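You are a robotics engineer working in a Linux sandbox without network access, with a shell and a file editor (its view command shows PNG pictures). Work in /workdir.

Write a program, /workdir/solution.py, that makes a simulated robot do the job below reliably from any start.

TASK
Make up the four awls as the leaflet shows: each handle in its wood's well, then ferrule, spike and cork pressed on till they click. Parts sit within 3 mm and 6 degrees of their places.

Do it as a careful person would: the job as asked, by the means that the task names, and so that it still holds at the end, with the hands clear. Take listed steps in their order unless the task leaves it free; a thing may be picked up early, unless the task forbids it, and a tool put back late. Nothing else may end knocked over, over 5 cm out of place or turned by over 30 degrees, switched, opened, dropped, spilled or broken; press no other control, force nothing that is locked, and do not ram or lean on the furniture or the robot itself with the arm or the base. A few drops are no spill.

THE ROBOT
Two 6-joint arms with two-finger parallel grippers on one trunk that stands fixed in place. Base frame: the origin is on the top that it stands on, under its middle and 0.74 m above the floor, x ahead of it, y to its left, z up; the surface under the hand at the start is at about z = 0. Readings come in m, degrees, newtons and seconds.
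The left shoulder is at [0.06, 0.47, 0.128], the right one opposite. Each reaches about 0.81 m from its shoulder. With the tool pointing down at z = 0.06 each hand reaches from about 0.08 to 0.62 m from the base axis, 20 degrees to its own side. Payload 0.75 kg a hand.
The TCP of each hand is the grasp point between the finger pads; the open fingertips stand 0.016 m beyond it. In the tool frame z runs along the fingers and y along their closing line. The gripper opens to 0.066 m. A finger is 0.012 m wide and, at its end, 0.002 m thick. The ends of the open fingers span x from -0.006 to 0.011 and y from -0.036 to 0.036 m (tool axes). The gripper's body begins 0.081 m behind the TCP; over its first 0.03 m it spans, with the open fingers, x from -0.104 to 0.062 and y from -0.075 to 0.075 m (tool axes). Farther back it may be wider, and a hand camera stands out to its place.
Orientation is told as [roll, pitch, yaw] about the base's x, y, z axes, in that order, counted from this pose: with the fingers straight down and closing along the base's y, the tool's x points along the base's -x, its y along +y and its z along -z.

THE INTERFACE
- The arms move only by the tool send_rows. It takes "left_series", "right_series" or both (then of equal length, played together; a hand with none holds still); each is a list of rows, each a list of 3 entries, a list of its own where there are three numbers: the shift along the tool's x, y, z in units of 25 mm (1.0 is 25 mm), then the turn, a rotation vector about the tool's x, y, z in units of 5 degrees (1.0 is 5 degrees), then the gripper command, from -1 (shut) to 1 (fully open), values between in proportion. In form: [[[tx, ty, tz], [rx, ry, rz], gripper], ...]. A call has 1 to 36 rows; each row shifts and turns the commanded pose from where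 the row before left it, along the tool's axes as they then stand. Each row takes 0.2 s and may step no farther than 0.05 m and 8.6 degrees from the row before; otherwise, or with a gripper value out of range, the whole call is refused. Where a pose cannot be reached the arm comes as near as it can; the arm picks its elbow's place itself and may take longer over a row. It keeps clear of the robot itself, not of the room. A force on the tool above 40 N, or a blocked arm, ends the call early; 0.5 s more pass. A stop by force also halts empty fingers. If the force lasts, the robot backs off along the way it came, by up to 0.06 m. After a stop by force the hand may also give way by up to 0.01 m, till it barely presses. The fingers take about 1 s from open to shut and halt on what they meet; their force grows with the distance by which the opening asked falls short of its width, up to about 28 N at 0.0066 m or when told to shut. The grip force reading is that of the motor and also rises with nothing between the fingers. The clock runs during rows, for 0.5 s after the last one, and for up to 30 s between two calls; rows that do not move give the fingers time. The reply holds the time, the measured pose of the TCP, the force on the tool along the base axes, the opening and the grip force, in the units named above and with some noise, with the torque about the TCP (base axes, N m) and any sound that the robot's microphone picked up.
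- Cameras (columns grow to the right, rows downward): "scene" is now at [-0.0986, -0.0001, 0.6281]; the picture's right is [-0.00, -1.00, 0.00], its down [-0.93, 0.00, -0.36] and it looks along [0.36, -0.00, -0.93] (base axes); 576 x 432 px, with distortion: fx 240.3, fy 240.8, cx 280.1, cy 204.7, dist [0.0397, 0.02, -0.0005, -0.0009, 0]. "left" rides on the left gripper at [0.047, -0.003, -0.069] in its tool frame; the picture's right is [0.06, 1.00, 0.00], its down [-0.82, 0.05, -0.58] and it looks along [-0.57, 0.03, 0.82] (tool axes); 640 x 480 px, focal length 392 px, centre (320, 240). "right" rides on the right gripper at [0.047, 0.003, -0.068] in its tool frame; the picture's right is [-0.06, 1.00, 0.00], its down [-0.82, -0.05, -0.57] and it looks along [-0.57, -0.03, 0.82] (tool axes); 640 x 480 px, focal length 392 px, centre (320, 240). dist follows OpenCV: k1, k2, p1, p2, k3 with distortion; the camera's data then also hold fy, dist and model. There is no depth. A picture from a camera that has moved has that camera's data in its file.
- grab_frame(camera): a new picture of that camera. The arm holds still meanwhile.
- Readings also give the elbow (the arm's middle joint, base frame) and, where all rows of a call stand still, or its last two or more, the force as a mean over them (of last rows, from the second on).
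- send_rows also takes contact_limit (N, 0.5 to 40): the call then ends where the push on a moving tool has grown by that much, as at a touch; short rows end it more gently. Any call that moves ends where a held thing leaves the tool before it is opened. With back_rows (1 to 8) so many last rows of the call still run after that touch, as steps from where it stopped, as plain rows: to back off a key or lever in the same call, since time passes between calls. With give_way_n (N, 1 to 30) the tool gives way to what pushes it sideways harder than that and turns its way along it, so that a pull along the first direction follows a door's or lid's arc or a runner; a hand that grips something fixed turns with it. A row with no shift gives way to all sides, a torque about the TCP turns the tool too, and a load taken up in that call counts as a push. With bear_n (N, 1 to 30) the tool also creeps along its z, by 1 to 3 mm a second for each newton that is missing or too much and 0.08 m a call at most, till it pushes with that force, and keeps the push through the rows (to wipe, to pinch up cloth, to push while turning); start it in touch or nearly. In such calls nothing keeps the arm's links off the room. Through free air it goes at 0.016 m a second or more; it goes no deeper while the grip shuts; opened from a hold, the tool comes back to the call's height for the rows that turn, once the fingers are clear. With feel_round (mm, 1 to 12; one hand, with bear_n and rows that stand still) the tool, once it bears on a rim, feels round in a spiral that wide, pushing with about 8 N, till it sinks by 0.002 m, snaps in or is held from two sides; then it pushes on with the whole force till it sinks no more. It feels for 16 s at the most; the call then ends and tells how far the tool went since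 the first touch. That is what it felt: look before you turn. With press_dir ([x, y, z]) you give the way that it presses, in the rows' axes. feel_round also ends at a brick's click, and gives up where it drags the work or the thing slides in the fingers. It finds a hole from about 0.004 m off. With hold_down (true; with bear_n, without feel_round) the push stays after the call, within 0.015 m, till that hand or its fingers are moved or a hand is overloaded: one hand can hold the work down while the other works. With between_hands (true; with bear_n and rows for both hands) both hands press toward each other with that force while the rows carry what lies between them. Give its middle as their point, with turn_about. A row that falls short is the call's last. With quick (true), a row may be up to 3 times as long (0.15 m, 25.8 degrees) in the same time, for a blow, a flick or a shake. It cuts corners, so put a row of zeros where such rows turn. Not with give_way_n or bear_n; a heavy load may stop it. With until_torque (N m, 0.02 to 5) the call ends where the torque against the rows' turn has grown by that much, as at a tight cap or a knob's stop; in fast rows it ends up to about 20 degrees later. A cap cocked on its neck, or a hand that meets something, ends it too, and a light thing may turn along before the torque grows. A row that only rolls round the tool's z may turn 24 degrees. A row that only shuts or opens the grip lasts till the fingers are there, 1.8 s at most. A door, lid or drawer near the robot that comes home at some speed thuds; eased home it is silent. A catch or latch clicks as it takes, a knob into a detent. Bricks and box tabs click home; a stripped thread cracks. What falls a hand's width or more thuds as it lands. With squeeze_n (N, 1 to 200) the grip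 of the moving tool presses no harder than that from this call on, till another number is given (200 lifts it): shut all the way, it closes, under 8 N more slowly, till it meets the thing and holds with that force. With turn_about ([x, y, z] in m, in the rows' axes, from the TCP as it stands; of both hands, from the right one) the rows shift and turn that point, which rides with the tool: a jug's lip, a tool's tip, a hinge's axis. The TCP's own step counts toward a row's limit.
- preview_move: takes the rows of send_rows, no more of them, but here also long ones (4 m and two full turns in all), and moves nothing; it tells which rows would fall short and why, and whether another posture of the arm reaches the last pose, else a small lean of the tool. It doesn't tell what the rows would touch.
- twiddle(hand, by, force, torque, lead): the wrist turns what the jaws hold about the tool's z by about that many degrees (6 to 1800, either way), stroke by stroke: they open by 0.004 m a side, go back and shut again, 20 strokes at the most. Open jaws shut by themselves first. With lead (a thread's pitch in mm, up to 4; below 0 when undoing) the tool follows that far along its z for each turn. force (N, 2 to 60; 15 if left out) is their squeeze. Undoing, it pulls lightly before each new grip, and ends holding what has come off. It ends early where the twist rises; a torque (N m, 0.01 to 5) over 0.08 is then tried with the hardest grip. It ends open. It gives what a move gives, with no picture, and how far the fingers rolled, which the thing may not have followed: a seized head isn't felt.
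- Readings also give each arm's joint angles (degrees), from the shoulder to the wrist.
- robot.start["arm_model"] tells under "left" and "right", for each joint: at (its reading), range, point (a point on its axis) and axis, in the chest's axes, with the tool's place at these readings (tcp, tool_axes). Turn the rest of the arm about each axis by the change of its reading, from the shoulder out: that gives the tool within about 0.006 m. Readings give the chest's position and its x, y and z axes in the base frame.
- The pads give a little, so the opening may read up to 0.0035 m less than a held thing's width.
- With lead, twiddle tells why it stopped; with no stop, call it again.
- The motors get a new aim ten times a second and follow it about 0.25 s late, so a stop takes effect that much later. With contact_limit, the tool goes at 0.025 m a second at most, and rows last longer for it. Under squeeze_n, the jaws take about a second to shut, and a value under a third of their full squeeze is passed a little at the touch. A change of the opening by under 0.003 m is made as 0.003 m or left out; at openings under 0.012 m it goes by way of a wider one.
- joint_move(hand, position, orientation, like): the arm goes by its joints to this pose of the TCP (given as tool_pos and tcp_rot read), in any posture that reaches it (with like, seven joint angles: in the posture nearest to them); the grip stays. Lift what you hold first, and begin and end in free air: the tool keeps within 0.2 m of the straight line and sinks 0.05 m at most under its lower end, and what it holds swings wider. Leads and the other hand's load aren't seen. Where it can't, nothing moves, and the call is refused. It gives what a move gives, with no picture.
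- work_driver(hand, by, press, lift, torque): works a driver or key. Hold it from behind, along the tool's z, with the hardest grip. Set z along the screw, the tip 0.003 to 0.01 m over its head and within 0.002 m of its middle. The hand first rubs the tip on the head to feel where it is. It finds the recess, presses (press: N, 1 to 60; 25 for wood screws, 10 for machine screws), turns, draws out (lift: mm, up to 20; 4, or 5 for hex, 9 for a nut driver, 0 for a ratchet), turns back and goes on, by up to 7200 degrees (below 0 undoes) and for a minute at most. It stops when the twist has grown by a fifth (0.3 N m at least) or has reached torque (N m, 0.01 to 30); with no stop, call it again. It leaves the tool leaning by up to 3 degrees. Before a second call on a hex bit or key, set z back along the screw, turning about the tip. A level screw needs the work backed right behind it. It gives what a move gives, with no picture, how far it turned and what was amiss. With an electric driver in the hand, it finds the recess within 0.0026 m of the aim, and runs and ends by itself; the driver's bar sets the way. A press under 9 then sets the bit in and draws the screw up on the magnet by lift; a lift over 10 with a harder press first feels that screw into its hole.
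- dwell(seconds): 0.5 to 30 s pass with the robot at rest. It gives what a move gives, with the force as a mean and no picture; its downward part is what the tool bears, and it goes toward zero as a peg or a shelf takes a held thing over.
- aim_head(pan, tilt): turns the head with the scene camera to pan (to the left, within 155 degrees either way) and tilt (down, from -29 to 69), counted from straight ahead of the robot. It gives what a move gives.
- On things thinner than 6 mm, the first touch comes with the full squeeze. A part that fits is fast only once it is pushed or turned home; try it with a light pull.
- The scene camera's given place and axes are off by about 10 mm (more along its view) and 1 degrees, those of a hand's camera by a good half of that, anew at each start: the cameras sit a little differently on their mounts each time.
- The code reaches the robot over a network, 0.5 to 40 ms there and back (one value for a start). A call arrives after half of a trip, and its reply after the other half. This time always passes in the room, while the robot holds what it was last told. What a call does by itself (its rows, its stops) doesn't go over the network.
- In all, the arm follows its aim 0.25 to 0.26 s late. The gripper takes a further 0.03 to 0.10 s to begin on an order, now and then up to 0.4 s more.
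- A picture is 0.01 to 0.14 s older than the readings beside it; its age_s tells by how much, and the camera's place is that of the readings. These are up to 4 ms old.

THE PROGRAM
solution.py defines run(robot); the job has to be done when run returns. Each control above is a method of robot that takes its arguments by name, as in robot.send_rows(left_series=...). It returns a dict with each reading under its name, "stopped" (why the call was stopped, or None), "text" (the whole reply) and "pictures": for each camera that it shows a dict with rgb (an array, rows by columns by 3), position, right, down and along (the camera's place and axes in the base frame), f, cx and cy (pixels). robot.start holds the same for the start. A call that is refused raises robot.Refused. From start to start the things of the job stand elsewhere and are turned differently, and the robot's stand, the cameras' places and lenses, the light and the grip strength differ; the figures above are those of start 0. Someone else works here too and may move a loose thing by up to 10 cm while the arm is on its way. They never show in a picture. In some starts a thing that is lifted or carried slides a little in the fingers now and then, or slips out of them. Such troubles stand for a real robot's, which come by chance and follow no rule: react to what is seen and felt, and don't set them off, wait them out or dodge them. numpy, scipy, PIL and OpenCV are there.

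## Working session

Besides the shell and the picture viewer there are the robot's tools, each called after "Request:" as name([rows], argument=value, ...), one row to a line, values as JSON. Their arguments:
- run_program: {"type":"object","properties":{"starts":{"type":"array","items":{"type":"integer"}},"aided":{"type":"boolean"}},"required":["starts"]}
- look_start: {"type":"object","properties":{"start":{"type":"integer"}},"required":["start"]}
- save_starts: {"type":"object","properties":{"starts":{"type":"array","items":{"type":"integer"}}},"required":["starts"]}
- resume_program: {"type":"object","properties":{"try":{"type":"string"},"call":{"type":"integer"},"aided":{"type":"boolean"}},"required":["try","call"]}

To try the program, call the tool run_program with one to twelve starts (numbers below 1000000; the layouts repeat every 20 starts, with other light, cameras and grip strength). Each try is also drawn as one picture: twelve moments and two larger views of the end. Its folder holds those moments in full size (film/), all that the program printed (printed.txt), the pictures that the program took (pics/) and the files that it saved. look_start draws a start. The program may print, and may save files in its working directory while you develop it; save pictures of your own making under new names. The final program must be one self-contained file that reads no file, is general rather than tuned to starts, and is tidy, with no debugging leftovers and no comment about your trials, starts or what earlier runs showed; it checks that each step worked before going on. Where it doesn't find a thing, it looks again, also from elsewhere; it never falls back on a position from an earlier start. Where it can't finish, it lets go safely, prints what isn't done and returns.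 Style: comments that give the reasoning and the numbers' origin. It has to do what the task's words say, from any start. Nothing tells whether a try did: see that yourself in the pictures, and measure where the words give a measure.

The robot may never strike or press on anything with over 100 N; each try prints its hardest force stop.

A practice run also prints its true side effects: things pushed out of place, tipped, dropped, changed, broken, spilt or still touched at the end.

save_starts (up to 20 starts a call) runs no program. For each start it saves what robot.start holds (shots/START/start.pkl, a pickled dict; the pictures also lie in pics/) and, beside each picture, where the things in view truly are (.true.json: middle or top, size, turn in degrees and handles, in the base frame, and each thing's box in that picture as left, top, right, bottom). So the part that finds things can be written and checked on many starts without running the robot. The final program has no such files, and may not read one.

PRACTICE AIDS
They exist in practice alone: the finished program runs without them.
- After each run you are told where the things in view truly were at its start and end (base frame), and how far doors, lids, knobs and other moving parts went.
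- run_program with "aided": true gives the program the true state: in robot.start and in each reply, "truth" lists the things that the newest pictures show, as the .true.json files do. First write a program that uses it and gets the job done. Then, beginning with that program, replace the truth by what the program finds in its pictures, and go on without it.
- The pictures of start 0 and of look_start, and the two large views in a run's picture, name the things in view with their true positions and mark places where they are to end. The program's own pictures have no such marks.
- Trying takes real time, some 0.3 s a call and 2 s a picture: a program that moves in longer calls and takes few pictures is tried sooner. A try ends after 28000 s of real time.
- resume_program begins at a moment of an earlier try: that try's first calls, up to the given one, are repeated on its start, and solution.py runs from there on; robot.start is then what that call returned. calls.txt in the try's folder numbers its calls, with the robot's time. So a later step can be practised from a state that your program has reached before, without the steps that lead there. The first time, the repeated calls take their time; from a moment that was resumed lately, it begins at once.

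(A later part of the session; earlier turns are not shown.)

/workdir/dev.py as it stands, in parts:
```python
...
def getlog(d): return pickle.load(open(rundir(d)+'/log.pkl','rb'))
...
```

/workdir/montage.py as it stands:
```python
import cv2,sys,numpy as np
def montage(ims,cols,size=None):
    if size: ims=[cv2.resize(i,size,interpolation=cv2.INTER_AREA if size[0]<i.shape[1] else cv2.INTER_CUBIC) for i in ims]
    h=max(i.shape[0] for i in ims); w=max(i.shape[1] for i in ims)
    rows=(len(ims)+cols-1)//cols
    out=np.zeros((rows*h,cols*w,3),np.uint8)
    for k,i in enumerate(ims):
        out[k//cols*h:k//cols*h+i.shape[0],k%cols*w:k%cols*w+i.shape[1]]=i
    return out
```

```bash
cd /workdir && cat src/f_find.py
```

```text
# ---------------------------------------------------------------- finding things

def props_among(bodies):
    """The rack and the block: a fallen part may lie on these, or lean on them."""
    return [body for body in bodies if body.shape in (RACK, BLOCK)]


def ground(props, places):
    """The height of the table, or of the prop that stands there. What merely touches a prop's side is not on it."""
    heights = np.zeros(places.shape[:-1])
    for body in props:
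        over = body.shape.solids[0].distance(apply(inverse(body.world), places * [1, 1, 0] + 0.01 * UP)) < -1.5 * MM
        heights[over] = RACK_HEIGHT if body.shape is RACK else BLOCK_HEIGHT
    return heights


class Kind:
    """What a sort of thing is like. Measures are given in mm along its axis, from its foot.

    colour: the middle and half the range of what Backdrop measures on it. areas: the least and the
    most that it covers in a view (square mm). balls: (station, radius) of balls that cover it.
    lying: the slope of its axis (degrees) when on its side.
    station, width: where it is gripped, and the opening that is read there. entry, home: the height
    over the handle's foot at which its foot meets the awl (or the well), and at which it is seated."""

    def __init__(self, name, shape, colour, areas, balls=(), lying=None, station=0, width=0, entry=0, home=0):
        self.name, self.shape, self.colour, self.areas, self.lying = name, shape, np.array(colour), areas, lying
        self.balls = np.array([[0, 0, s, r] for s, r in balls]).reshape(-1, 4) * MM
        self.station, self.width, self.entry, self.home = np.array([station, width, entry, home]) * MM
        self.middle = np.vstack(shape.pieces).mean(0)
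        self.opening = self.width + 0.014  # on the way to it and from it
        self.long = isinstance(shape, Turned) and shape.height > 0.05

    def fits(self, opening):
        """Whether shut fingers that read this opening can have it between them."""
        return abs(opening - self.width) < min(2.5 * MM, self.width / 2)

    def laid(self, place, azimuth, slope):
        """Touching the table, with its middle over a place and its axis rising toward the azimuth by the slope."""
        R = about(Z, azimuth) @ about(Y, np.pi / 2 - slope)
        return pose([*(place - R @ self.middle)[:2], -self.shape.lowest(pose(R=R))], R)

    def on_side(self, place, azimuth):
        return self.laid(place, azimuth, self.lying * DEG)

    def toppled(self, eye, point, azimuth, props):
        """How it rests on its side among props, with its middle on the line of sight through a point:
        it takes the slope at which its middle can sink lowest."""
        ray, heights, slopes = (point - eye) / (point - eye)[2], np.arange(55, 0, -1) * MM, np.radians(np.arange(-60, 61))[:, None]
        places = eye + np.outer(heights - eye[2], ray)
        below = ground(props, places[:, None] + np.arange(-60, 61)[:, None] * MM * heading(azimuth))
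        radius, station = (self.shape.flank - [0, self.middle[2]]).T
        out, up = station * np.cos(slopes) + radius * np.sin(slopes), station * np.sin(slopes) - radius * np.cos(slopes)
        lifts = (below[:, np.round(out / MM).astype(int) + 60] - up).max(2)  # by place and slope
        lifts = lifts[np.argmax(lifts.min(1) >= heights)]
        R = about(Z, azimuth) @ about(Y, np.pi / 2 - slopes[lifts.argmin(), 0])
        return pose(eye + (lifts.min() - eye[2]) * ray - R @ self.middle, R)

    def rests(self, picture, pixel, fallen, props, like=None):
        """The poses in which it can rest with its middle at a pixel, as it was laid out or else after a fall.
        Corks are laid out on their sides, all else upright. With like, only those in line with that pose, in finer steps."""
        if self is HOLDER:
            place = picture.on_level(pixel, self.middle[2]) * [1, 1, 0]
            return [pose(place, about(Z, a)) for a in np.radians(np.arange(-90, 90, 8))]
        step = (4 if self is SPIKES else 18) * DEG
        azimuths = np.arange(0, np.pi * (1 + self.long), step)
        if like is not None:
            azimuths = azimuth_of(like[:3, 2]) + np.add.outer([0, np.pi], step * np.linspace(-2, 2, 17)).ravel()
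        level = ground(props, picture.on_level(pixel[None], RACK_HEIGHT + self.shape.radius))[0]
        if fallen == (self is CORKS):
            return [pose(picture.on_level(pixel, level + self.middle[2]) - self.middle)]
        place = picture.on_level(pixel, level + self.shape.radius)
        if not self.long:
            return [shifted(self.on_side(place, a), level * UP) for a in azimuths]
        # Seen along its length, a spike cannot be told from a fleck on the mat.
        poses = [self.toppled(picture.eye, place, a, props) for a in azimuths]
        return [T for T in poses if self is HANDLES or like is not None or abs(T[:3, 2] @ unit(place - picture.eye)) < 0.85]


HANDLES = Kind("handle", HANDLE, [(0, 0.5, 0), (0.8, 0.4, 0.5)], (500, 9000),
               [(12, 18.5), (28, 18.5), (44, 14.5), (60, 13), (74, 9)], -10, 75, 11.5, 22.2, 0)
FERRULES = Kind("ferrule", FERRULE, [(-0.15, 0.33, -0.4), (0.37, 0.08, 0.24)], (50, 900), [(7, 10.5)], 0, 9, 15.8, 80, 66)
SPIKES = Kind("spike", SPIKE, [(0, 0.2, 0), (1, 0.2, 0.2)], (100, 900), [(s, 4) for s in range(2, 92, 8)], 0, 40, 3.7, 80, 56)
CORKS = Kind("cork", CORK, [(0.54, 0.34, -0.24), (0.26, 0.08, 0.08)], (120, 1300), [(6, 10.5), (18, 10)], -3, 16, 14.6, 148, 133)
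STEPS = (HANDLES, FERRULES, SPIKES, CORKS)  # in the leaflet's order
HOLDER = Kind("spike block", BLOCK, [(0.55, 0.38, -0.28), (0.3, 0.12, 0.12)], (4500, 20000))
WOODS = {"BLACKWOOD": (-0.7, 0.21, -0.02), "BOXWOOD": (0.54, 0.37, -0.57), "PADAUK": (0.25, 0.9, -0.2), "PURPLEHEART": (-0.22, 0.63, 0.37)}
TABLE_LO, TABLE_HI = np.array([-0.1, -0.5]), np.array([0.68, 0.56])  # the part of the table that the arms reach


class Part(Body):
    """A thing of the job. Its parent is the hand that holds it, or the block or handle that it sits in."""

    def __init__(self, kind, T, parent=None, wood=None):
        super().__init__(kind.shape, T, parent)
        self.kind, self.wood, self.seated, self.clicked, self.wedged = kind, wood, False, False, False
        self.hold = None  # its pose in the hand, as gripped
        self.range = 0  # how far off the camera was that placed it; a poor view counts as farther
        self.presses = 0  # how often it has been pressed with the full force
        self.doubts = 0  # how many pictures in a row have not shown it where it should be

    @property
    def middle(self):
        return apply(self.world, self.kind.middle)

    @property
    def slope(self):
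        return float(np.pi / 2 - angle_between(self.world[:3, 2], UP))

    @property
    def on_end(self):
        return abs(self.slope) > 75 * DEG

    def balls(self, T):
        return np.c_[apply(T, self.kind.balls[:, :3]), self.kind.balls[:, 3]]

    def attach(self, parent):
        T, self.parent = self.world, parent
        self.world = T

    def settle(self, eye, props):
        """Puts it exactly on what it rests on."""
        azimuth, level = azimuth_of(self.T[:3, 2]), ground(props, self.middle[None])[0] * UP
        if self.kind is HOLDER:
            self.T = pose(self.middle * [1, 1, 0], about(Z, azimuth_of(self.T[:3, 0])))
        elif self.on_end:
            self.T = shifted(self.kind.laid(self.middle, azimuth, np.sign(self.slope) * np.pi / 2), level)
        elif self.kind.long:
            self.T = self.kind.toppled(eye, self.middle, azimuth, props)
        else:
            self.T = shifted(self.kind.on_side(self.middle, azimuth), level)

    def fit_on_table(self, picture, blockers):
        """Lays its outline on the picture's edges. A cork is tried both ways round, the block also at places along its length.
        A spike's streaks of gloss pass for edges anywhere along it, so it may only move sideways."""
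        guesses, results, props = [self.T], [], props_among(blockers)
        if self.kind is HOLDER:
            guesses += [self.T @ pose([0, shift * MM, 0]) for shift in (-20, -10, 10, 20)]
        if self.kind is CORKS:
            guesses.append(self.T @ pose(self.shape.height * UP, about(Y, np.pi)))
        for self.T in guesses:
            self.settle(picture.eye, props)
            scale = picture.f * MM / length(self.middle - picture.eye)  # pixels per mm
            reaches = (10,) * (self.kind is HOLDER) + (max(4, 2 * scale), 3, 2, 2)
            for _ in range(2 if self.kind is HANDLES and not self.on_end else 1):  # its slope depends on its place
                doubt, axes = spread([4, 4, 0.6], [0.5, 0.5, 10]), about(Z, azimuth_of(self.T[:3, 2]))
                if self.kind is SPIKES:
                    doubt = spread([0.3, 2, 0.3], [5, 0.5, 2], axes, self.middle - self.T[:3, 3])
                elif not self.on_end:
                    doubt = spread([4, 4, 0.6], [5, 3 if self.kind is HANDLES else 1.5, 12], axes)
                [quality], _ = fit([(picture, self)], [(self, self.T, doubt)], blockers, reaches)
                self.settle(picture.eye, props)
            results.append((quality, self.T))
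        quality, self.T = max(results, key=lambda result: result[0].closeness)
        return quality._replace(share=quality.share + 0.15 * (self.kind is SPIKES))  # its underside mirrors the mat


class Backdrop:
    """Sorts a picture's pixels into bare table, known bodies, and what stands out from the table. With props,
    these count as table too, so that what has fallen on them stands out."""

    def __init__(self, picture, bodies, balls, props):
        self.picture, self.props = picture, props
        grid = np.stack(np.meshgrid(*[np.arange(1.5, n, 4) for n in picture.size]), -1)
        spots = picture.on_level(grid.reshape(-1, 2), 0)
        rays = unit(picture.rays(grid.reshape(-1, 2)))
        free = (rays[:, 2] < -0.35) & ((spots[:, :2] > TABLE_LO) & (spots[:, :2] < TABLE_HI)).all(1)
        for *centre, radius in balls:
            free &= length(np.cross(rays, centre - picture.eye)) > radius
        bare = np.ones_like(free)
        for body in bodies:
            cells = bare if body in props else free
            cells[cells] = ~body.hides(picture.eye, spots[cells])
        self.free, bare = (cv2.resize(cv2.erode(cells.reshape(grid.shape[:2]).astype(np.uint8), np.ones((3, 3), np.uint8)),
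                                      tuple(picture.size), interpolation=cv2.INTER_NEAREST) for cells in (free, bare))
        # Brightness of red, and red and blue against green, as logarithms: shadows leave the last two alone.
        shade = np.log(cv2.GaussianBlur(picture.rgb, (0, 0), 0.8) + 10)
        colour = shade[..., [0, 0, 2]] - shade[..., 1:2] * np.float32([0, 1, 1])
        mat, wood = (np.median(colour[where][::7], 0) if where.any() else np.zeros(3) for where in (self.free & bare > 0, self.free > bare))
        self.colour, wood = colour - mat, (wood - mat)[1:]
        hue = self.colour[..., 1:]
        off_mat = length(hue) + np.clip(-self.colour[..., 0] - 0.4, 0, 0.3) / 4  # blackwood has little colour, but is dark
        off_prop = length(hue - wood * np.clip(hue @ wood / (wood @ wood + 1e-6), 0, 1.3)[..., None])  # at its edge, wood and mat mix
        self.thing = np.clip((np.where(bare, off_mat, 1.5 * off_prop) - 0.06) / 0.14, 0, 1).astype(np.float32)

    def window(self, shape, T, margin):
        pixels, depth = self.picture.project(apply(T, np.vstack(shape.pieces)))
        corner = np.floor(pixels.min(0)).astype(int) - margin
        return corner, np.ceil(pixels.max(0)).astype(int) + margin - corner

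    def crop(self, image, corner, size):
        return cv2.warpAffine(image, np.c_[np.eye(2), -corner], tuple(size), flags=cv2.INTER_NEAREST)

    def match(self, shape, T, reach):
        """Slides the silhouette over the picture. The score is how much it covers of things, less how
        much there is of them in a rim around it. Returns the best score and the pose for it."""
        corner, size = self.window(shape, T, 6)
        inside = self.picture.silhouette(shape, T, corner, size)
        rim = cv2.dilate(inside, np.ones((11, 11), np.uint8)) - cv2.dilate(inside, np.ones((3, 3), np.uint8))
        free = self.crop(self.free, corner - reach, size + 2 * reach).astype(np.float32)
        thing = self.crop(self.thing, corner - reach, size + 2 * reach) * free
        (inner, seen), (outer, rim_seen) = [[cv2.matchTemplate(image, mask.astype(np.float32), cv2.TM_CCORR) / mask.sum()
                                             for image in (thing, free)] for mask in (inside, rim)]
        score = inner / np.maximum(seen, 0.75) - outer / np.maximum(rim_seen, 0.3) - 0.1 * (1 - seen)
        _, best, _, at = cv2.minMaxLoc(score)
        middle = apply(T, np.vstack(shape.pieces).mean(0))
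        return best, shifted(T, self.picture.on_level(self.picture.project(middle)[0] + at - reach, middle[2]) - middle)

    def within(self, body):
        """The share of the body that is in view, how much of that stands out, and its colour."""
        corner, size = self.window(body.shape, body.world, 2)
        if size.max() > 2000:
            return 0, 0, np.zeros(3)
        inside = self.picture.silhouette(body.shape, body.world, corner, size) > 0
        seen = inside & (self.crop(self.free, corner, size) > 0)
        if not seen.any():
            return 0, 0, np.zeros(3)
        return seen.sum() / inside.sum(), self.crop(self.thing, corner, size)[seen].mean(), np.median(self.crop(self.colour, corner, size)[seen], 0)

    def lengthwise(self, T, blockers):
        """Shifts a spike along itself, or turns it end for end, to suit how wide it stands out at each millimetre.
        Returns the pose, and how clearly that way round is the better one: an end in plain view counts 1.5 to 2."""
        stations, aside = np.arange(-25, 118) * MM, np.arange(-4.5, 5, 0.5)[:, None] * MM
        axis = apply(T, np.outer(stations, UP))
        pixels = self.picture.project(axis[:, None] + aside * unit(np.cross(T[:3, 2], T[:3, 3] - self.picture.eye)))[0]
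        shown = self.picture.inside(pixels).all(1) & self.picture.sample(pixels, self.free)[:, 5:-5].all(1)
        for body in props_among(blockers):
            shown &= ~body.hides(self.picture.eye, axis)
        if shown[25:-25].sum() < 20:
            return T, 0
        width = self.picture.sample(pixels, self.thing).sum(1)
        width /= np.median(width[25:-25][shown[25:-25]]) + 1e-6
        shifts, (radius, station), ways = np.arange(-20, 21) * MM, SPIKE.flank.T, []
        for way, along in ((pose(), stations), (pose(SPIKE.height * UP, about(Y, np.pi)), SPIKE.height - stations)):
            # Blur makes its taper look less thin than it is.
            misses = (np.interp(along - shifts[:, None], station, (radius / SPIKE.radius) ** 0.7, 0, 0) - width) ** 2 @ shown
            k = (misses + (shifts / 0.03) ** 2).argmin()
            ways.append((misses[k], T @ way @ pose(shifts[k] * UP)))
        (less, T), (more, _) = sorted(ways, key=lambda way: way[0])
        return T, more - less

    def explain(self, body):
        mask = self.picture.silhouette(body.shape, body.world, np.zeros(2), self.picture.size)
        self.free[cv2.dilate(mask, np.ones((5, 5), np.uint8)) > 0] = 0

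    def blobs(self):
        """Middles, half sizes (pixels) and areas (square mm, across the line of sight) of what stands out."""
        mask = cv2.morphologyEx(((self.thing > 0.7) & (self.free > 0)).astype(np.uint8), cv2.MORPH_OPEN, np.ones((3, 3), np.uint8))
        _, _, stats, middles = cv2.connectedComponentsWithStats(mask)
        for box, middle in zip(stats[1:], middles[1:]):
            place = self.picture.on_level(middle, 0.01)
            area = box[4] * (self.picture.project(place)[1] / self.picture.f / MM) ** 2
            if area > 50 and self.in_range(place if area < 1000 else self.picture.on_level(middle, 0.035), self.picture.eye):
                yield middle, box[2:4] // 2, area

    @staticmethod
    def in_range(places, eye):
        """Small parts are told apart up to 0.45 m away, and looking down by 35 degrees or more."""
        return length(places - eye) < min(0.45, eye[2] / np.sin(35 * DEG))

    def recognise(self, kind, fallen, pixel, reach, blockers):
        """Tries a thing near a pixel. Returns a merit and the thing, if silhouette, colour and edges
        agree. The mat's own pale flecks score up to 0.7 as small parts."""
        T, clarity = None, 1
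        for reach in (reach, 12, 4) if fallen and kind.long else (reach,):  # how it rests depends on where it is found
            guesses = kind.rests(self.picture, pixel, fallen, self.props, T)
            score, T = max((self.match(kind.shape, T, reach) for T in guesses), key=lambda result: result[0])
            if score < 0.25:
                return 0, None
            if kind is SPIKES:  # it is so thin that blur takes something off its score
                score, (T, clarity) = score + 0.15, self.lengthwise(T, blockers)
            pixel = self.picture.project(apply(T, kind.middle))[0]
        part = Part(kind, T)
        seen, _, colour = self.within(part)
        if seen < 0.65 or clarity < 1 or score < (0.68 if kind in (FERRULES, CORKS) else 0.55) + (1 - seen) / 2:
            return 0, None
        if (np.abs(colour - kind.colour[0]) > 1.8 * kind.colour[1]).any():
            return 0, None
        quality = part.fit_on_table(self.picture, blockers)
        if kind is HANDLES:  # light changes the brightness more than the hue
            misfit, part.wood = min((length((colour - WOODS[wood]) * [0.5, 1, 1]), wood) for wood in WOODS)
            if misfit > 0.3:
                return 0, None
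        part.range = length(part.middle - self.picture.eye) + 1 - seen
        part.dbg = (score, seen, colour, quality)  #D
        least = 0.9 if kind is HOLDER else 0.6  # slid along its length, the block still has 0.8 of its edges right
        return (score + quality.closeness, part) if quality.share > least and score + quality.share > 1.45 else (0, None)

    def discover(self, options, blockers):
        """The things that explain the blobs. The largest go first, since they may touch smaller ones.
        Each option is a kind, whether it has fallen, and a handicap if that is unlikely."""
        found, tried = [], []
        while len(tried) < 30:
            fresh = [blob for blob in self.blobs() if all(length(blob[0] - other) > 2 for other in tried)]
            if not fresh:
                break
            pixel, half, area = max(fresh, key=lambda blob: blob[2])
            tried.append(pixel)
            best, thing = 1.1, None
            for kind, fallen, handicap in options:
                # A ferrule can pass for a cork; no other kinds are mistaken for each other.
                if kind.areas[0] < area < kind.areas[1] and (not thing or thing.kind in (kind, CORKS)) and not (handicap and best > 1.6):
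                    merit, part = self.recognise(kind, fallen, pixel, 4 + half // 2, blockers + found)
                    if merit - handicap > best:
                        best, thing = merit - handicap, part
                        part.range += handicap
            if thing:
                found.append(thing)
                self.explain(thing)
        return found


def lettering(word, size):
    ink = cv2.putText(np.zeros((120, 900), np.uint8), word, (10, 90), cv2.FONT_HERSHEY_SIMPLEX, 3, 255, 12)
    x, y, width, height = cv2.boundingRect(ink)
    return cv2.resize(ink[y:y + height, x:x + width].astype(np.float32), size, interpolation=cv2.INTER_AREA)


def read_labels(picture, rack, blockers):
    """For each well, how like each wood's name its label is; zeros where the label is not in clear view."""
    likeness = np.zeros((4, 4))
    x, y = np.meshgrid(*[np.arange(half - 0.8 * MM, 0.8 * MM - half, -0.25 * MM) for half in LABEL_HALF], indexing="ij")
    for k, well in enumerate(WELLS):
        points = apply(rack.T, well + np.c_[x.ravel() + LABEL_AT[0], y.ravel(), 0 * x.ravel()])
        pixels, depth = picture.project(points)
        if picture.inside(pixels).all() and depth.max() < 0.36 and not any(b.hides(picture.eye, points[::7]).any() for b in blockers):
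            grey = picture.sample(pixels.reshape(*x.shape, 2)).mean(2)
            ink = np.clip(1 - grey / np.percentile(grey, 85), 0, 1)
            columns, rows = (np.flatnonzero(inked >= 0.4 * inked.max()) for inked in (ink.max(0), ink.mean(1)))
            ink = cv2.GaussianBlur(ink[rows[0]:rows[-1] + 1, columns[0]:columns[-1] + 1], (0, 0), 1)
            for j, word in enumerate(WOODS):
                model = cv2.GaussianBlur(lettering(word, ink.shape[::-1]), (0, 0), 2)
                likeness[k, j] = cv2.matchTemplate(ink, model, cv2.TM_CCOEFF_NORMED)[0, 0]
    return likeness


def find_rack(picture):
    """The rack and the leaflet behind it, roughly, from the head's picture: the rack is the bar of pale
    wood that best fills a box of its size. Returns None if there is none."""
    cell = 2 * MM
    x, y = np.meshgrid(np.arange(0.6, 0.05, -cell), np.arange(0.45, -0.45, -cell), indexing="ij")
    shade = np.log(picture.sample(picture.project(np.stack([x, y, 0 * x + RACK_HEIGHT], -1))[0]) + 8)
    red, green, _ = np.moveaxis(shade - np.median(shade, (0, 1)), -1, 0)
    wood = np.clip((red - green) / 0.4, 0, 1) * np.clip(red / 0.6, 0, 1)
    down, across = (np.mgrid[:185, :185] - 92) * cell
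    results = []
    for yaw in np.radians(np.arange(-20, 21, 2)):
        beyond = np.maximum(np.abs(across * np.cos(yaw) - down * np.sin(yaw)) - 0.145, np.abs(across * np.sin(yaw) + down * np.cos(yaw)) - 0.04)
        inside, rim = beyond < 0, (beyond >= 0) & (beyond < 0.02)
        _, score, _, (u, v) = cv2.minMaxLoc(cv2.filter2D(wood, -1, inside / inside.sum() - rim / rim.sum()))
        results.append((score, pose([x[v, u], y[v, u], RACK_HEIGHT], about(Z, yaw))))
    score, T = max(results, key=lambda result: result[0])
    rack = Body(RACK, T)
    rack.T = picture.search(rack, [], 10, [T @ pose([0.012, 0, 0], about(Z, a * DEG)) for a in (-2, 0, 2)], blur=1.2)[1]
    leaflet = Body(LEAFLET, pose([0.16, 0, -RACK_HEIGHT]), rack)
    sure, leaflet.world = picture.search(leaflet, [], 50, [leaflet.world @ pose(R=about(Z, a * DEG)) for a in range(-8, 9, 2)], blur=2)
    for body in (rack, leaflet):
        level = body.world.copy()
        level[2, 3] = RACK_HEIGHT if body is rack else 0
        fit([(picture, body)], [(body, level, spread([20, 20, 0.1], [0.1, 0.1, 3]))], [], (6, 4, 3, 2, 2) if body is leaflet else (3, 2, 2))
    return (rack.T, leaflet.T) if score > 0.3 and sure > 0.5 else None
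```

```bash
cd /workdir && cat src/h_plan.py
```

```text
# ---------------------------------------------------------------- planning grips

# The point of the pads that meets a part's axis: 4 mm from the tips, which then clear the table
# when they take a lying cork.
PAD, TIP = np.array([[3, 0, 12], [3, 0, 16.4]]) * MM
SLANTS = np.radians(np.arange(-150, 151, 5))  # of the fingers against a part's axis
SPINS = pose(R=about(Z, np.radians(np.arange(0, 360, 10))))  # of the hand round that axis
HOVER = 5 * MM  # a part is lined up this far above where it enters
SOFT_LIMITS = np.radians([4, 12, 12, 12, 12, 12])  # joints are better kept this far inside their limits
RELAY = 3.5  # the cost of setting a part down and taking it again

# Which arm takes a part, and at what pose; ways lists the stops that may follow, each with what it leaves to pay.
Plan = namedtuple("Plan", "part arm T ways")


class Stop(Body):
    """A place for a part: its pose there, in the frame of what it then sits in, and whether it is to stay."""

    def __init__(self, kind, T, parent=None, final=False, wood=None, spins=SPINS):
        super().__init__(kind.shape, T, parent)
        self.depth = kind.entry - kind.home if parent else 0
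        self.final, self.wood, self.spins = final, wood, spins

    @property
    def mouth(self):
        """Where the part's foot enters."""
        return apply(self.world, UP * self.depth)


def holds(station, slants=SLANTS, point=PAD):
    """Tool poses, in a part's frame, that put a point of the tool on its axis."""
    R = attitude(0, slants)
    return pose(station * UP - (R @ np.asarray(point)[..., None])[..., 0], R)


def grips(kind):
    """The holds by which a part can be carried. Fingers that come from a handle's foot would shut on its collar."""
    return holds(kind.station, SLANTS[np.abs(SLANTS) < (97 if kind is HANDLES else 180) * DEG])


def off_ground(T, opening, part):
    """Tool poses, raised where need be for the fingertips (10 by 2 mm) to clear what a part rests on."""
    lowest = apply(T, TIP)[..., 2] - np.abs(T[..., 2, :2]) @ [5 * MM, opening / 2 + 2 * MM]
    return shifted(T, np.maximum(0, part.shape.lowest(part.world) + 0.8 * MM - lowest)[..., None] * UP)


def way_back(T):
    """The empty hand comes and goes midway between straight up and the camera's line of sight, so
    that the place stays in view."""
    return unit(UP + T[..., :3, :3] @ [0.57, 0, -0.82])


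def way_in(T):
    """From where a held part comes to hover over its place; it stays short of the next awl."""
    return 0.045 * UP + 0.025 * unit(T[..., :3, :3] @ [0.57, 0, -0.82]) * [1, 1, 0]


class Planner:
    """Chooses arm, grip and way for a part. Most parts go straight to their awl. Where no arm reaches
    both places, or a lying part points the wrong way, it is set down in between and taken again."""

    def __init__(self, bench):
        self.bench, self.room, self.arms = bench, bench.room, bench.arms
        self.failed = []  # arm and tool pose of each attempt that has not worked

    def rate(self, arm, kind, stop, hold, opening, skip):
        """For each hold: the cost of the best tool pose that gives it at the stop, and that pose. The closing line
        stays within 11 degrees of level. Leaning more than some 60 degrees, the wrist cannot line a part up."""
        T = off_ground(stop.world @ stop.spins @ hold[:, None], opening, stop)
        lean, roll = np.arctan2(-T[..., 2, 0], -T[..., 2, 2]), np.abs(T[..., 2, 1])
        cost = (lean / ((35 if stop.parent else 55) * DEG)) ** 2 + (roll / 0.2) ** 2
        cost[(roll > 0.2) | (lean < -62 * DEG) | (lean > 66 * DEG)] = np.inf
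        cost[cost < np.inf] += self.rate_poses(arm, kind, stop, T[cost < np.inf], opening, skip)
        return cost.min(1), T[np.arange(len(hold)), cost.argmin(1)]

    def rate_poses(self, arm, kind, stop, T, opening, skip):
        """What counts against tool poses and the ways to them: joints near their limits, little room, a hidden stop,
        and likeness to an attempt that has failed."""
        rise = (stop.depth + HOVER) * UP
        way = np.stack([T] + [shifted(T, d) for d in (0.03 * way_back(T), 0.09 * way_back(T), rise, rise + way_in(T))])
        q = arm.solve(way)
        spare = arm.spare(q).min(0)
        cost = 1.5 * (np.maximum(0, 1 - spare / SOFT_LIMITS) ** 2).sum(-1) + 0.2 * (q[0, :, 5] / 2) ** 2
        usable = (spare.min(-1) > 0) & (np.ptp(q, axis=0).max(-1) < 45 * DEG)
        gap = np.where(usable, 1.0, 0)
        for angles in q:
            usable = gap > 1 * MM
            if not usable.any():
                return np.inf
            gap[usable] = np.minimum(gap[usable], self.room.clearance(arm, angles[usable], opening, skip, landing=True))
        eyes = apply(way[1:3, usable].reshape(-1, 4, 4), arm.camera.T[:3, 3])
        target = apply(stop.world, kind.middle if stop.parent is None else UP * max(stop.depth + 2 * MM, kind.middle[2]))
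        for body in self.room.fixtures + self.bench.parts:
            if body not in skip and length(body.world[:3, 3] - target) < 0.25:
                cost[usable] += body.hides(target, eyes).reshape(2, -1).sum(0)
        for used, before in self.failed:
            alike = (used is arm) * np.exp(-2 * ((T - before)[:, :3, :3] ** 2).sum((1, 2)))
            cost += (length((T - before)[:, :3, 3]) < 0.025) * (0.4 + 1.5 * alike)
        return cost + np.where(gap > 1 * MM, 3 * np.maximum(0, 1 - gap / 0.016) ** 2, np.inf)

    def rate_stop(self, arm, part, stop, hold):
        return self.rate(arm, part.kind, stop, hold, part.kind.opening, self.bench.company(stop.parent) + [part])

    def elbow_room(self, part, spots):
        """How far spots on the table are from the robot, the furniture and the other parts."""
        balls = np.vstack([self.room.robot_balls(None, False)] + [other.balls(other.world) for other in self.bench.parts if other is not part])
        gaps = [(length(spots[..., None, :2] - balls[:, :2]) - balls[:, 3]).min(-1)]
        for body in self.room.solids:
            gaps += [solid.distance(apply(inverse(body.world), spots * [1, 1, 0] + 0.01 * UP)) for solid in body.shape.solids]
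        return np.min(gaps, axis=0)

    def resting(self, part):
        """The stop at which a part is now. Close to a wall it is taken 3 mm off its middle; shutting draws it away."""
        if part.parent:
            return Stop(part.kind, part.T, part.parent)
        shifts = np.vstack([np.zeros(3), 3 * MM * heading(np.radians(np.arange(0, 360, 30)))])
        return Stop(part.kind, shifted(part.T, shifts[np.minimum(self.elbow_room(part, part.middle + shifts), 0.018).argmax()]))

    def relays(self, part, goals):
        """Where a part may be set down on its way: on free table, or a spike in another handle or the block."""
        kind, stops = part.kind, []
        lying = kind is CORKS or part.slope < 75 * DEG  # a fallen part may have to be turned before it can be set up
        if kind is SPIKES:
            stops = [Stop(kind, place.T, place.parent) for place in self.bench.vacancies(kind) if all(place.parent is not goal.parent for goal in goals)]
        spots = np.pad(grid(np.arange(0.1, 0.5, 0.0125), np.arange(-0.35, 0.4, 0.0125)), ((0, 0), (0, 1)))
        free = self.elbow_room(part, spots) - lying * (kind.shape.height / 2 - 0.012)
        # Roomy spots near the middle, where both arms reach, come first; each further one keeps its distance.
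        cost = length(spots - [0.24, 0, 0]) + 3 * np.maximum(0, 0.06 - free) + 9 * (free < 0.035)
        for count in range(18 if lying else 8):
            spot = spots[cost.argmin()]
            cost += 9 * (length(spots - spot) < 0.04 + 0.004 * count)
            if count < 8 and kind is not SPIKES:
                stops.append(Stop(kind, pose(spot), spins=SPINS[::2]))
            if lying:
                stops += [Stop(kind, kind.on_side(spot, a), spins=SPINS[::18]) for a in np.radians(np.arange(15 * (count % 2), 360, 30))]
        return stops

    def prospects(self, parts, others, ends):
        """Shortest ways from where the parts are, through other stops. ends tells, by goal and stop, what it costs to be left
        there. Returns what is then still to pay by goal and stop, and by part, goal, arm and hold; and the tool poses."""
        stops = [(part, self.resting(part)) for part in parts] + [(parts[0], stop) for stop in others]
        rated = [[self.rate_stop(arm, part, stop, grips(part.kind)) for arm in self.arms] for part, stop in stops]
        costs, poses = (np.array([[entry[k] for entry in both] for both in rated]) for k in (0, 1))
        remains, count = ends, len(parts)
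        for _ in range(3):
            in_hand = (costs + remains[..., None, None])[:, count:].min(1, initial=np.inf)
            remains = np.minimum(ends, RELAY + (costs + in_hand[:, None]).min((2, 3)))
        return remains, costs[:count, None] + in_hand, poses[:count]

    def choose_grip(self, parts, goals, early):
        """Pairs like parts with goals so that all of them cost least, and returns the plan for the cheapest pair; it has no
        arm if none is within reach. Early means that the spikes, which will be in the way, have yet to go on: then there
        is a plan only for a part that had better be moved before."""
        unsuited = np.where([[goal.wood == part.wood for goal in goals] for part in parts], 0, np.inf)
        now = future = list(self.bench.parts)
        if early:
            future = [part for part in now if part.kind is not SPIKES]
            future += [Part(kind, pose(UP * kind.home), goal.parent) for goal in goals for kind in (SPIKES, CORKS)]
        for relayed in (False, True):
            stops = (self.relays(parts[0], goals) if relayed else []) + goals
            self.bench.parts[:] = future
            remains, totals, poses = self.prospects(parts, stops, np.where(np.eye(len(parts + stops))[-len(goals):], 0, np.inf))
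            self.bench.parts[:] = now
            if early and relayed:
                stops, later = stops[:-len(goals)], remains[:, :-len(goals)]
                remains, totals, poses = self.prospects(parts, stops, later - (np.arange(later.shape[1]) < len(parts)))
            costs = remains[:, :len(parts)].T + unsuited
            pairs = list(zip(*linear_sum_assignment(np.minimum(costs, 100))))
            if max(costs[pair] for pair in pairs) < 2 * RELAY + 2:
                break
        note('costs', np.minimum(costs - RELAY, 99).ravel(), len(stops))  #D
        if early:
            pairs = [(p, g) for p, g in pairs if relayed and (costs[p, g] == np.inf or costs[p, g] < later[g, p] - 1.01)]
            if not pairs:
                return None
        p, g = min(pairs, key=lambda pair: totals[pair].min() + unsuited[pair])
        a, h = np.unravel_index(totals[p, g].argmin(), totals.shape[2:])
        note('plan', parts[p].kind.name, parts[p].middle / MM, self.arms[a].side, '%.2f' % totals[p, g].min(), 5 * (h - len(grips(parts[p].kind)) // 2), 'to', goals[g].world[:2, 3] / MM)  #D
        if costs[p, g] == np.inf:
            return Plan(parts[p], None, None, [])
        return Plan(parts[p], self.arms[a], poses[p, a, h], list(zip(remains[g, len(parts):], stops)))

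    def choose_stop(self, arm, ways):
        """Where the held part goes next, as it really sits in the fingers, and the tool's pose there. If none of the
        planned ways will do, it is set down at any relay."""
        part, best = arm.held, (np.inf,)
        hold = inverse(part.T)
        hold = pose(R=about(Z, np.pi / 2 - azimuth_of(hold[:3, 1]))) @ hold  # so that one spin is exactly level
        for remains, stop in sorted(ways + [(10 * RELAY, stop) for stop in self.relays(part, [])], key=lambda way: way[0]):
            if remains < best[0] and not getattr(stop.parent, "wedged", False):
                [cost], [T] = self.rate_stop(arm, part, stop, hold[None])
                if cost + remains < best[0]:
                    best = cost + remains, stop, T
        if best[0] == np.inf:
            raise Setback("there was no place within reach for the " + part.kind.name)
        note('stop', best[1].final, best[1].world[:3, 3] / MM, best[1].world[:3, 2], '%.2f' % best[0], 'q', arm.solve(best[2]) / DEG)  #D
        return best[1:]

    def choose_pinch(self, part):
        """The arm and tool pose for gripping a part that stays where it is."""
        rated = [(arm, *self.rate_stop(arm, part, self.resting(part), grips(part.kind))) for arm in self.arms]
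        arm, costs, T = min(rated, key=lambda entry: entry[1].min())
        if costs.min() == np.inf:
            raise Setback(f"the {part.kind.name} was out of reach")
        return arm, T[costs.argmin()]

    def choose_drag(self, part):
        """A part that cannot be taken is pinched where it can be, and drawn along the table to where it can be taken. A short
        one is pinched any way round, and may then point anywhere. Returns the arm, its pose and opening, and the shift."""
        kind, rest = part.kind, self.resting(part).T
        opening = 2 * kind.shape.radius + 0.021  # a cork measures 12 mm more across its corners
        middle, azimuth, balls = apply(rest, kind.middle), azimuth_of(rest[:3, 2]), part.balls(rest)
        frames, turns = pose(middle) @ SPINS, np.radians([0, 45, 90, 135])
        if kind.long and not part.on_end:
            frames = [pose(apply(rest, k * kind.shape.height * UP), about(Z, azimuth + a)) for k, a in grid((0.25, 0.5, 0.75), (0, np.pi))]
            turns = [0]
        pinches = []
        for arm, frame in product(self.arms, frames):
            costs, T = self.rate(arm, kind, Stop(kind, rest, spins=(inverse(rest) @ frame)[None]), holds(0), opening, [part])
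            pinches += [(costs[k], arm, T[k]) for k in costs.argsort()[:3] if costs[k] < np.inf]
        pinches.sort(key=lambda pinch: pinch[0])
        best = (np.inf,)
        for distance, bearing in grid((0.02, 0.04, 0.07, 0.1), np.radians(np.arange(0, 360, 30))):
            path = np.linspace(0, 1, 9)[:, None] * distance * heading(bearing)
            gaps = (self.elbow_room(part, balls[:, :3] + path[:, None]) - balls[:, 3]).min(1)
            if gaps[-1] < 5 * MM or gaps.min() < min(gaps[0], 5 * MM) - 0.5 * MM:
                continue
            lying = [Stop(kind, kind.on_side(middle + path[-1], azimuth + a)) for a in turns]
            after = 2 * np.mean([min(5, *(self.rate_stop(arm, part, stop, grips(kind))[0].min() for arm in self.arms)) for stop in lying])
            for cost, arm, T in pinches:
                if cost + after + 10 * distance >= best[0]:
                    break
                q = arm.solve(shifted(T, path[2:]))
                if arm.spare(q).min() > 0 and self.room.clearance(arm, q, opening, [part], landing=True).min() > 3 * MM:
                    best = cost + after + 10 * distance, arm, T, opening, path[-1]
        if best[0] == np.inf:
            raise Setback(f"the {kind.name} was out of reach")
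        note('drag', best[1].side, best[0], best[2][:3, 2], best[4] / MM)  #D
        return best[1:]

    def choose_press(self, part):
        """The arm, tool pose, point of the tool and opening for pressing a part home. The pads alone would
        slip: so the fingertips bear on a ferrule's rim (astride the tenon) or on a cork's top, and a
        spike is pinched where it tapers."""
        kind, slants = part.kind, SLANTS[np.abs(SLANTS) < 60 * DEG]
        point = np.outer(4 * np.tanh(slants / (3 * DEG)), [MM, 0, 0]) + TIP  # the tips' lower edge
        station, opening = kind.shape.height + 1 * MM, 13.2 * MM if kind is FERRULES else 4 * MM
        if kind is SPIKES:
            point, station, opening = np.tile(PAD, (len(slants), 1)), 83 * MM, kind.opening
        stop, options = Stop(kind, pose(UP * kind.home), part.parent), []
        stop.depth = 0
        for arm in self.arms:
            cost, T = self.rate(arm, kind, stop, holds(station, slants, point), opening, self.bench.company(part.parent))
            cost += 0.3 * np.abs(arm.solve(T) - arm.q).max(1)
            options.append((cost.min(), arm, T[cost.argmin()], point[cost.argmin()], opening))
            note('press plan', arm.side, cost.min(), slants[cost.argmin()] / DEG)  #D
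        best = min(options, key=lambda option: option[0])
        if best[0] == np.inf:
            raise Setback(f"the {kind.name} could not be reached for pressing")
        return best[1:]
```

```bash
cd /workdir && cat dev.py devhook.py; ls runs | tail -20
```

```text
import pickle, glob, json, sys, time
from montage import *
exec(''.join(open(f).read() for f in sorted(glob.glob('/workdir/src/[a-y]_*.py'))))
exec(open('/workdir/devhook.py').read())
np.set_printoptions(precision=2, suppress=True, linewidth=190, floatmode='fixed')
TW=np.array([1e3,1e3,1e3,57.3,57.3,57.3])
def overlay(pic,bodies,blockers,crop=None,zoom=1,gain=1.0,flip=True):
    im=np.clip(pic.rgb[:,:,::-1]*gain,0,255).astype('u1'); o=np.zeros(2)
    if crop is not None:
        (u,v),h=crop; u=int(np.clip(u,h,pic.size[0]-h)); v=int(np.clip(v,h,pic.size[1]-h)); im=im[v-h:v+h,u-h:u+h]; o=np.array([u-h,v-h])
    im=cv2.resize(im,None,fx=zoom,fy=zoom,interpolation=cv2.INTER_CUBIC)
    for b,col in zip(bodies,[(0,0,255),(0,255,0),(255,0,255),(255,255,0),(0,255,255)]*9):
        for u in pic.outline(b,blockers)[1]: cv2.circle(im,tuple(int(round(a)) for a in (u-o+.5)*zoom-.5),1 if zoom>2 else 0,col,-1)
    return im[::-1,::-1].copy() if flip else im
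def logpic(e):
    hand=Body(finger_shape(e['opening']),e['hand']); cam=Body(None,e['cam'],hand); return Picture(e['shot'],cam),hand
def section(pic,T,half,z0,z1,res=8,gain=1.0):
    z=T[:3,2]; x=unit(np.cross(z,pic.eye-T[:3,3]))
    u,v=np.meshgrid(np.arange(-half*res,half*res+1)/res,np.arange(z1*res,z0*res-1,-1)/res)
    P=T[:3,3]+u[...,None]*MM*x+v[...,None]*MM*z; px=pic.project(P)[0].astype('f4')
    return np.clip(cv2.remap(pic.rgb,px[...,0],px[...,1],cv2.INTER_CUBIC)[:,:,::-1]*gain,0,255).astype('u1')
def hcat(ims):
    h=max(i.shape[0] for i in ims); return np.hstack([np.pad(i,((0,h-i.shape[0]),(0,4),(0,0))) for i in ims])
def sets():
    return {int(f.split('start')[1].split('/')[0]):pickle.load(open(f,'rb')) for f in sorted(glob.glob('/workdir/runs/02[01]*/pics.pkl'))}
KN={k.name:k for k in (HANDLES,FERRULES,SPIKES,CORKS,HOLDER)}
def rundir(d): return d if '/' in d else '/workdir/runs/'+d
def load(d,n=None,log=False):
    """job at the last checkpoint at or before call n; with log, it can replay on"""
    d=rundir(d); ck=pickle.load(open(d+'/checks.pkl','rb')); k=max(x for x in ck if n is None or x<=n)
    class Start: start={}
    r=Logged(None,pickle.load(open(d+'/log.pkl','rb')),k) if log else Logged(Start,n=k)
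    job=r.job=thaw(ck[k],r); return job
def replay(d,n):
    """the job just after it has dealt with call n"""
    job=load(d,n,True); job.robot.stop_at=n+1; DEV['most']=99
    try: job.work()
    except Abort as e: print('stopped',e)
    return job
def shot(job,log,n):
    """puts the job's arm in the state of picture n of a log, and returns arm and picture"""
    name,kw,rep=log[n]; arm=job.bench.arms[kw['camera']=='right']
    for a in job.bench.arms: a.take(log[max(k for k in log if k<n and 'left_opening' in log[k][2])][2]); a.correct(None)
    class R:
        pending=None; 
        def grab_frame(self,camera):
            r=dict(rep); r['pictures']={k:dict(s,rgb=cv2.imdecode(np.frombuffer(s['rgb'],'u1'),1) if isinstance(s['rgb'],bytes) else s['rgb']) for k,s in rep['pictures'].items()}; return r
    R.n=n; old=arm.robot; arm.robot=R(); pic=arm.picture(); arm.robot=old
    job.bench.calibration.update(arm,pic,job.bench.blockers(arm)); return arm,pic
def getlog(d): return pickle.load(open(rundir(d)+'/log.pkl','rb'))
def frames(log,first=0): return [n for n in log if n>=first and log[n][0]=='grab_frame' and log[n][1]['camera']!='scene']
Bench.missed=set(); Part.wedged=False; Bench.labels=property(lambda s: Body(LABELS,np.eye(4),s.rack), lambda s,v: None)


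# ======== development only ========
import pickle, time, sys, os, traceback, io, base64
np.set_printoptions(precision=1, suppress=True, linewidth=190, floatmode='fixed')
TW = np.array([1e3, 1e3, 1e3, 57.3, 57.3, 57.3])
DEV = {}
def note(*a):
    r = DEV.get('robot')
    print('[%d]' % r.n if r else '', *[('%.2f' % x if isinstance(x, (float, np.floating)) else x) for x in a], flush=True)
def draw(pic, bodies, blockers, gain=None):
    im = np.clip(pic.rgb[:, :, ::-1] * (gain or min(2.5, 215 / np.percentile(pic.rgb, 95))), 0, 255).astype('u1')
    for b in bodies:
        col = (0, 0, 255) if isinstance(b, Part) and b.kind is HANDLES else (255, 0, 255) if isinstance(b, Part) else (0, 255, 0)
        px = np.round(pic.outline(b, blockers)[1]).astype(int); im[px[:, 1], px[:, 0]] = col
    return im[::-1, ::-1].copy()
def _names(): return {k: v for k, v in globals().items() if isinstance(v, (type, Kind, Turned, Compound)) and k[0] != '_' and k[0].isupper() and k != 'Rotation'}
def freeze(o):
    ids = {id(v): k for k, v in _names().items()}
    class P(pickle.Pickler):
        def persistent_id(self, x): return 'robot' if isinstance(x, Logged) else ids.get(id(x))
    f = io.BytesIO(); P(f).dump(o); return f.getvalue()
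def thaw(data, robot):
    class U(pickle.Unpickler):
        def persistent_load(self, k): return robot if k == 'robot' else globals()[k]
    return U(io.BytesIO(data)).load()
class Abort(BaseException): pass
class Logged:
    """Logs every call; replays a log when there is no real robot."""
    def __init__(self, robot, replay=None, n=0):
        self.real, self.replay, self.n = robot, replay, n
        self.log = {}; self.start = self.last = robot.start if robot else replay[n][2]; self.Refused = getattr(robot, 'Refused', KeyError); self.spent = 0
        self.log[n] = ('start', {}, {k: v for k, v in self.start.items()}); self.checks = {}; self.truth = []; self.pending = None; self.job = None; self.stop_at = None; DEV['robot'] = self
    def flush(self):
        if self.pending and self.job and self.real:
            n, arm, pic = self.pending; b = self.job.bench
            cv2.imwrite('o%04d.png' % n, draw(pic, [arm.hand, b.rack] + b.parts, b.blockers(arm)), [cv2.IMWRITE_PNG_COMPRESSION, 1])
            for t in self.truth if self.checks else []:
                k = [k for k in STEPS if k.name in t['name']]; key = (t['name'], *np.round(t['centre'], 2))
                if k and key not in DEV.setdefault('odd', []) and min([length(p.middle - t['centre']) for p in b.of_kind(k[0])], default=1) > 0.022:
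                    DEV['odd'].append(key); note('TRUTH unmodelled', t['name'], np.array(t['centre']) * 1e3, t['tilt'])
        self.pending = None
    def check(self):
        self.checks[self.n] = freeze(self.job)
    def __getattr__(self, name):
        def call(**kw):
            self.flush(); n = self.n + 1
            if self.real is None:
                if n not in self.replay or self.replay[n][0] != name or n == self.stop_at: raise Abort(n, name)
                rep = self.replay[n][2]
                for s in rep.get('pictures', {}).values():
                    if isinstance(s['rgb'], bytes): s['rgb'] = cv2.imdecode(np.frombuffer(s['rgb'], 'u1'), 1)
            else:
                t = time.time()
                try: rep = getattr(self.real, name)(**kw)
                except self.Refused as e:
                    note('REFUSED', name, e); raise
                self.spent += time.time() - t
                small = dict(rep); small['pictures'] = {k: dict(s, rgb=cv2.imencode('.png', s['rgb'])[1].tobytes()) for k, s in (rep.get('pictures') or {}).items()} if name == 'grab_frame' else {}
                self.log[n] = (name, kw, small)
            self.n = n
            if name != 'grab_frame': self.last = rep
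            elif rep.get('truth'): self.truth = rep['truth']
            if rep.get('stopped') or rep.get('heard'): note('!!', rep.get('stopped'), rep.get('heard'))
            return rep
        return call
_picture, _advance, _recover = Arm.picture, Job.advance, Job.recover
def _pic(self):
    p = _picture(self); self.robot.pending = (self.robot.n, self, p); DEV['pic'] = p; DEV['arm'] = self; return p
def _adv(self, kind, early=False):
    self.robot.check(); return _advance(self, kind, early)
def _rec(self):
    DEV['setbacks'] = DEV.get('setbacks', 0) + 1
    if DEV['setbacks'] > DEV.get('most', 8): raise Abort('too many setbacks')
    return _recover(self)
Arm.picture, Job.advance, Job.recover = _pic, _adv, _rec
def dev_run(robot, body, state=None, n=0):
    robot = Logged(robot, n=n); t0 = time.time(); c0 = time.process_time()
    job = robot.job = thaw(state, robot) if state else Job(robot)
    try: body(job)
    except (Exception, Abort): traceback.print_exc(file=sys.stdout)
    finally:
        robot.flush(); robot.check(); pickle.dump(robot.checks, open('checks.pkl', 'wb')); pickle.dump(robot.log, open('log.pkl', 'wb'))
        print('spent %.0f of %.0f s, cpu %.0f, calls %d, t %.0f' % (robot.spent, time.time() - t0, time.process_time() - c0, robot.n, robot.last['t'])); print(' ' * 2700)
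037_start4
037_start5
037_start7
037_start9
038_start0
038_start13
038_start14
038_start15
039_start16
039_start17
039_start2
039_start6
040_start18
040_start19
040_start21
040_start23
040_start25
040_start27
040_start33
040_start34
```

```bash
cd /workdir && cat > /tmp/a.py <<'E'
from dev import *
for run,a,b in (('040_start18',150,350),('040_start34',150,365),('040_start27',200,540)):
    log=getlog(run); print(run); last={}
    for n in sorted(log):
        if a<=n<=b and log[n][0]=='grab_frame':
            for t in log[n][2].get('truth') or []:
                if 'ferrule' in t['name']:
                    key=(tuple(np.round(np.array(t['centre'])*200)),round(t['tilt']/30))
                    if last.get(t['name'])!=key and (t['tilt']>20):
                        print(n,t['name'],np.array(t['centre'])*1e3,t['tilt'],t.get('foot_top_z'))
                    last[t['name']]=key
E
./py /tmp/a.py | head -60; grep -n "DROPPED\|Setback" runs/040_start18/printed.txt | head -20
```

```text
040_start18
269 brass ferrule [433.00 363.00   7.00] 180 [0.0, 0.014]
272 brass ferrule [433.00 363.00   7.00] 180 [0.0, 0.014]
274 brass ferrule [433.00 363.00   7.00] 180 [0.0, 0.014]
279 brass ferrule [419.00 368.00  58.00] 180 [0.051, 0.065]
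282 brass ferrule [359.00  97.00 147.00] 180 [0.14, 0.154]
284 brass ferrule [368.00  85.00 101.00] 180 [0.094, 0.108]
287 brass ferrule [368.00  86.00  91.00] 178 [0.084, 0.099]
295 brass ferrule [368.00  86.00  83.00] 180 [0.076, 0.09]
298 brass ferrule [368.00  86.00  83.00] 180 [0.076, 0.09]
300 brass ferrule [368.00  86.00  83.00] 180 [0.076, 0.09]
320 brass ferrule [368.00  86.00  83.00] 180 [0.076, 0.09]
326 brass ferrule [368.00  86.00  83.00] 180 [0.076, 0.09]
328 brass ferrule [368.00  86.00  83.00] 180 [0.076, 0.09]
346 brass ferrule [368.00  86.00  83.00] 180 [0.076, 0.09]
349 brass ferrule [368.00  86.00  83.00] 180 [0.076, 0.09]
040_start34
286 brass ferrule [244.00  44.00   7.00] 180 [0.0, 0.014]
290 brass ferrule [244.00  44.00   7.00] 180 [0.0, 0.014]
292 brass ferrule [244.00  44.00   7.00] 180 [0.0, 0.014]
298 brass ferrule [239.00  31.00  59.00] 180 [0.052, 0.066]
301 brass ferrule [ 362.00 -118.00  146.00] 180 [0.139, 0.153]
303 brass ferrule [ 367.00 -107.00  102.00] 180 [0.094, 0.109]
307 brass ferrule [ 369.00 -106.00   90.00] 180 [0.083, 0.097]
315 brass ferrule [ 368.00 -106.00   83.00] 180 [0.076, 0.09]
318 brass ferrule [ 368.00 -106.00   83.00] 180 [0.076, 0.09]
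320 brass ferrule [ 368.00 -106.00   83.00] 180 [0.076, 0.09]
340 brass ferrule [ 368.00 -106.00   83.00] 180 [0.076, 0.09]
346 brass ferrule [ 368.00 -106.00   83.00] 180 [0.076, 0.09]
348 brass ferrule [ 368.00 -106.00   83.00] 180 [0.076, 0.09]
040_start27
324 brass ferrule [337.00  75.00   9.00] 90 [0.0, 0.017]
327 brass ferrule [337.00  75.00   9.00] 90 [0.0, 0.017]
329 brass ferrule [337.00  75.00   9.00] 90 [0.0, 0.017]
334 brass ferrule [337.00  75.00   9.00] 90 [0.0, 0.017]
337 brass ferrule [337.00  75.00   9.00] 90 [0.0, 0.017]
339 brass ferrule [337.00  75.00   9.00] 90 [0.0, 0.017]
343 brass ferrule [337.00  75.00   9.00] 90 [0.0, 0.017]
350 brass ferrule [337.00  75.00   9.00] 90 [0.0, 0.017]
353 brass ferrule [337.00  75.00   9.00] 90 [0.0, 0.017]
355 brass ferrule [337.00  75.00   9.00] 90 [0.0, 0.017]
371 brass ferrule [337.00  75.00   9.00] 90 [0.0, 0.017]
374 brass ferrule [337.00  75.00   9.00] 90 [0.0, 0.017]
376 brass ferrule [337.00  75.00   9.00] 90 [0.0, 0.017]
382 brass ferrule [337.00  75.00   9.00] 90 [0.0, 0.017]
385 brass ferrule [337.00  75.00   9.00] 90 [0.0, 0.017]
387 brass ferrule [337.00  75.00   9.00] 90 [0.0, 0.017]
391 brass ferrule [337.00  75.00   9.00] 90 [0.0, 0.017]
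398 brass ferrule [337.00  75.00   9.00] 90 [0.0, 0.017]
401 brass ferrule [337.00  75.00   9.00] 90 [0.0, 0.017]
403 brass ferrule [337.00  75.00   9.00] 90 [0.0, 0.017]
419 brass ferrule [337.00  75.00   9.00] 90 [0.0, 0.017]
423 brass ferrule [337.00  75.00   9.00] 90 [0.0, 0.017]
425 brass ferrule [337.00  75.00   9.00] 90 [0.0, 0.017]
432 brass ferrule [356.00  69.00  61.00] 90 [0.053, 0.07]
435 brass ferrule [242.00 -44.00  53.00] 92 [0.044, 0.061]
437 brass ferrule [241.00 -61.00  12.00] 91 [0.004, 0.021]
447 brass ferrule [242.00 -63.00   8.00] 90 [0.0, 0.016]
449 brass ferrule [242.00 -63.00   8.00] 90 [0.0, 0.016]
455 brass ferrule [240.00 -61.00  58.00] 91 [0.05, 0.067]
53:[96] DROPPED handle [405.1 415.0  94.2]
54:Setback: dropped on purpose
280:[260] DROPPED ferrule [396.4 367.2  55.0]
281:Setback: dropped on purpose
365:Setback: the ferrule did not click
634:[504] DROPPED spike [ 420.2 -219.7  200.2]
635:Setback: dropped on purpose
849:Setback: the spike was gone
857:Setback: the spike was not seen
969:[746] DROPPED cork [254.6 213.6  52.6]
970:Setback: dropped on purpose
```

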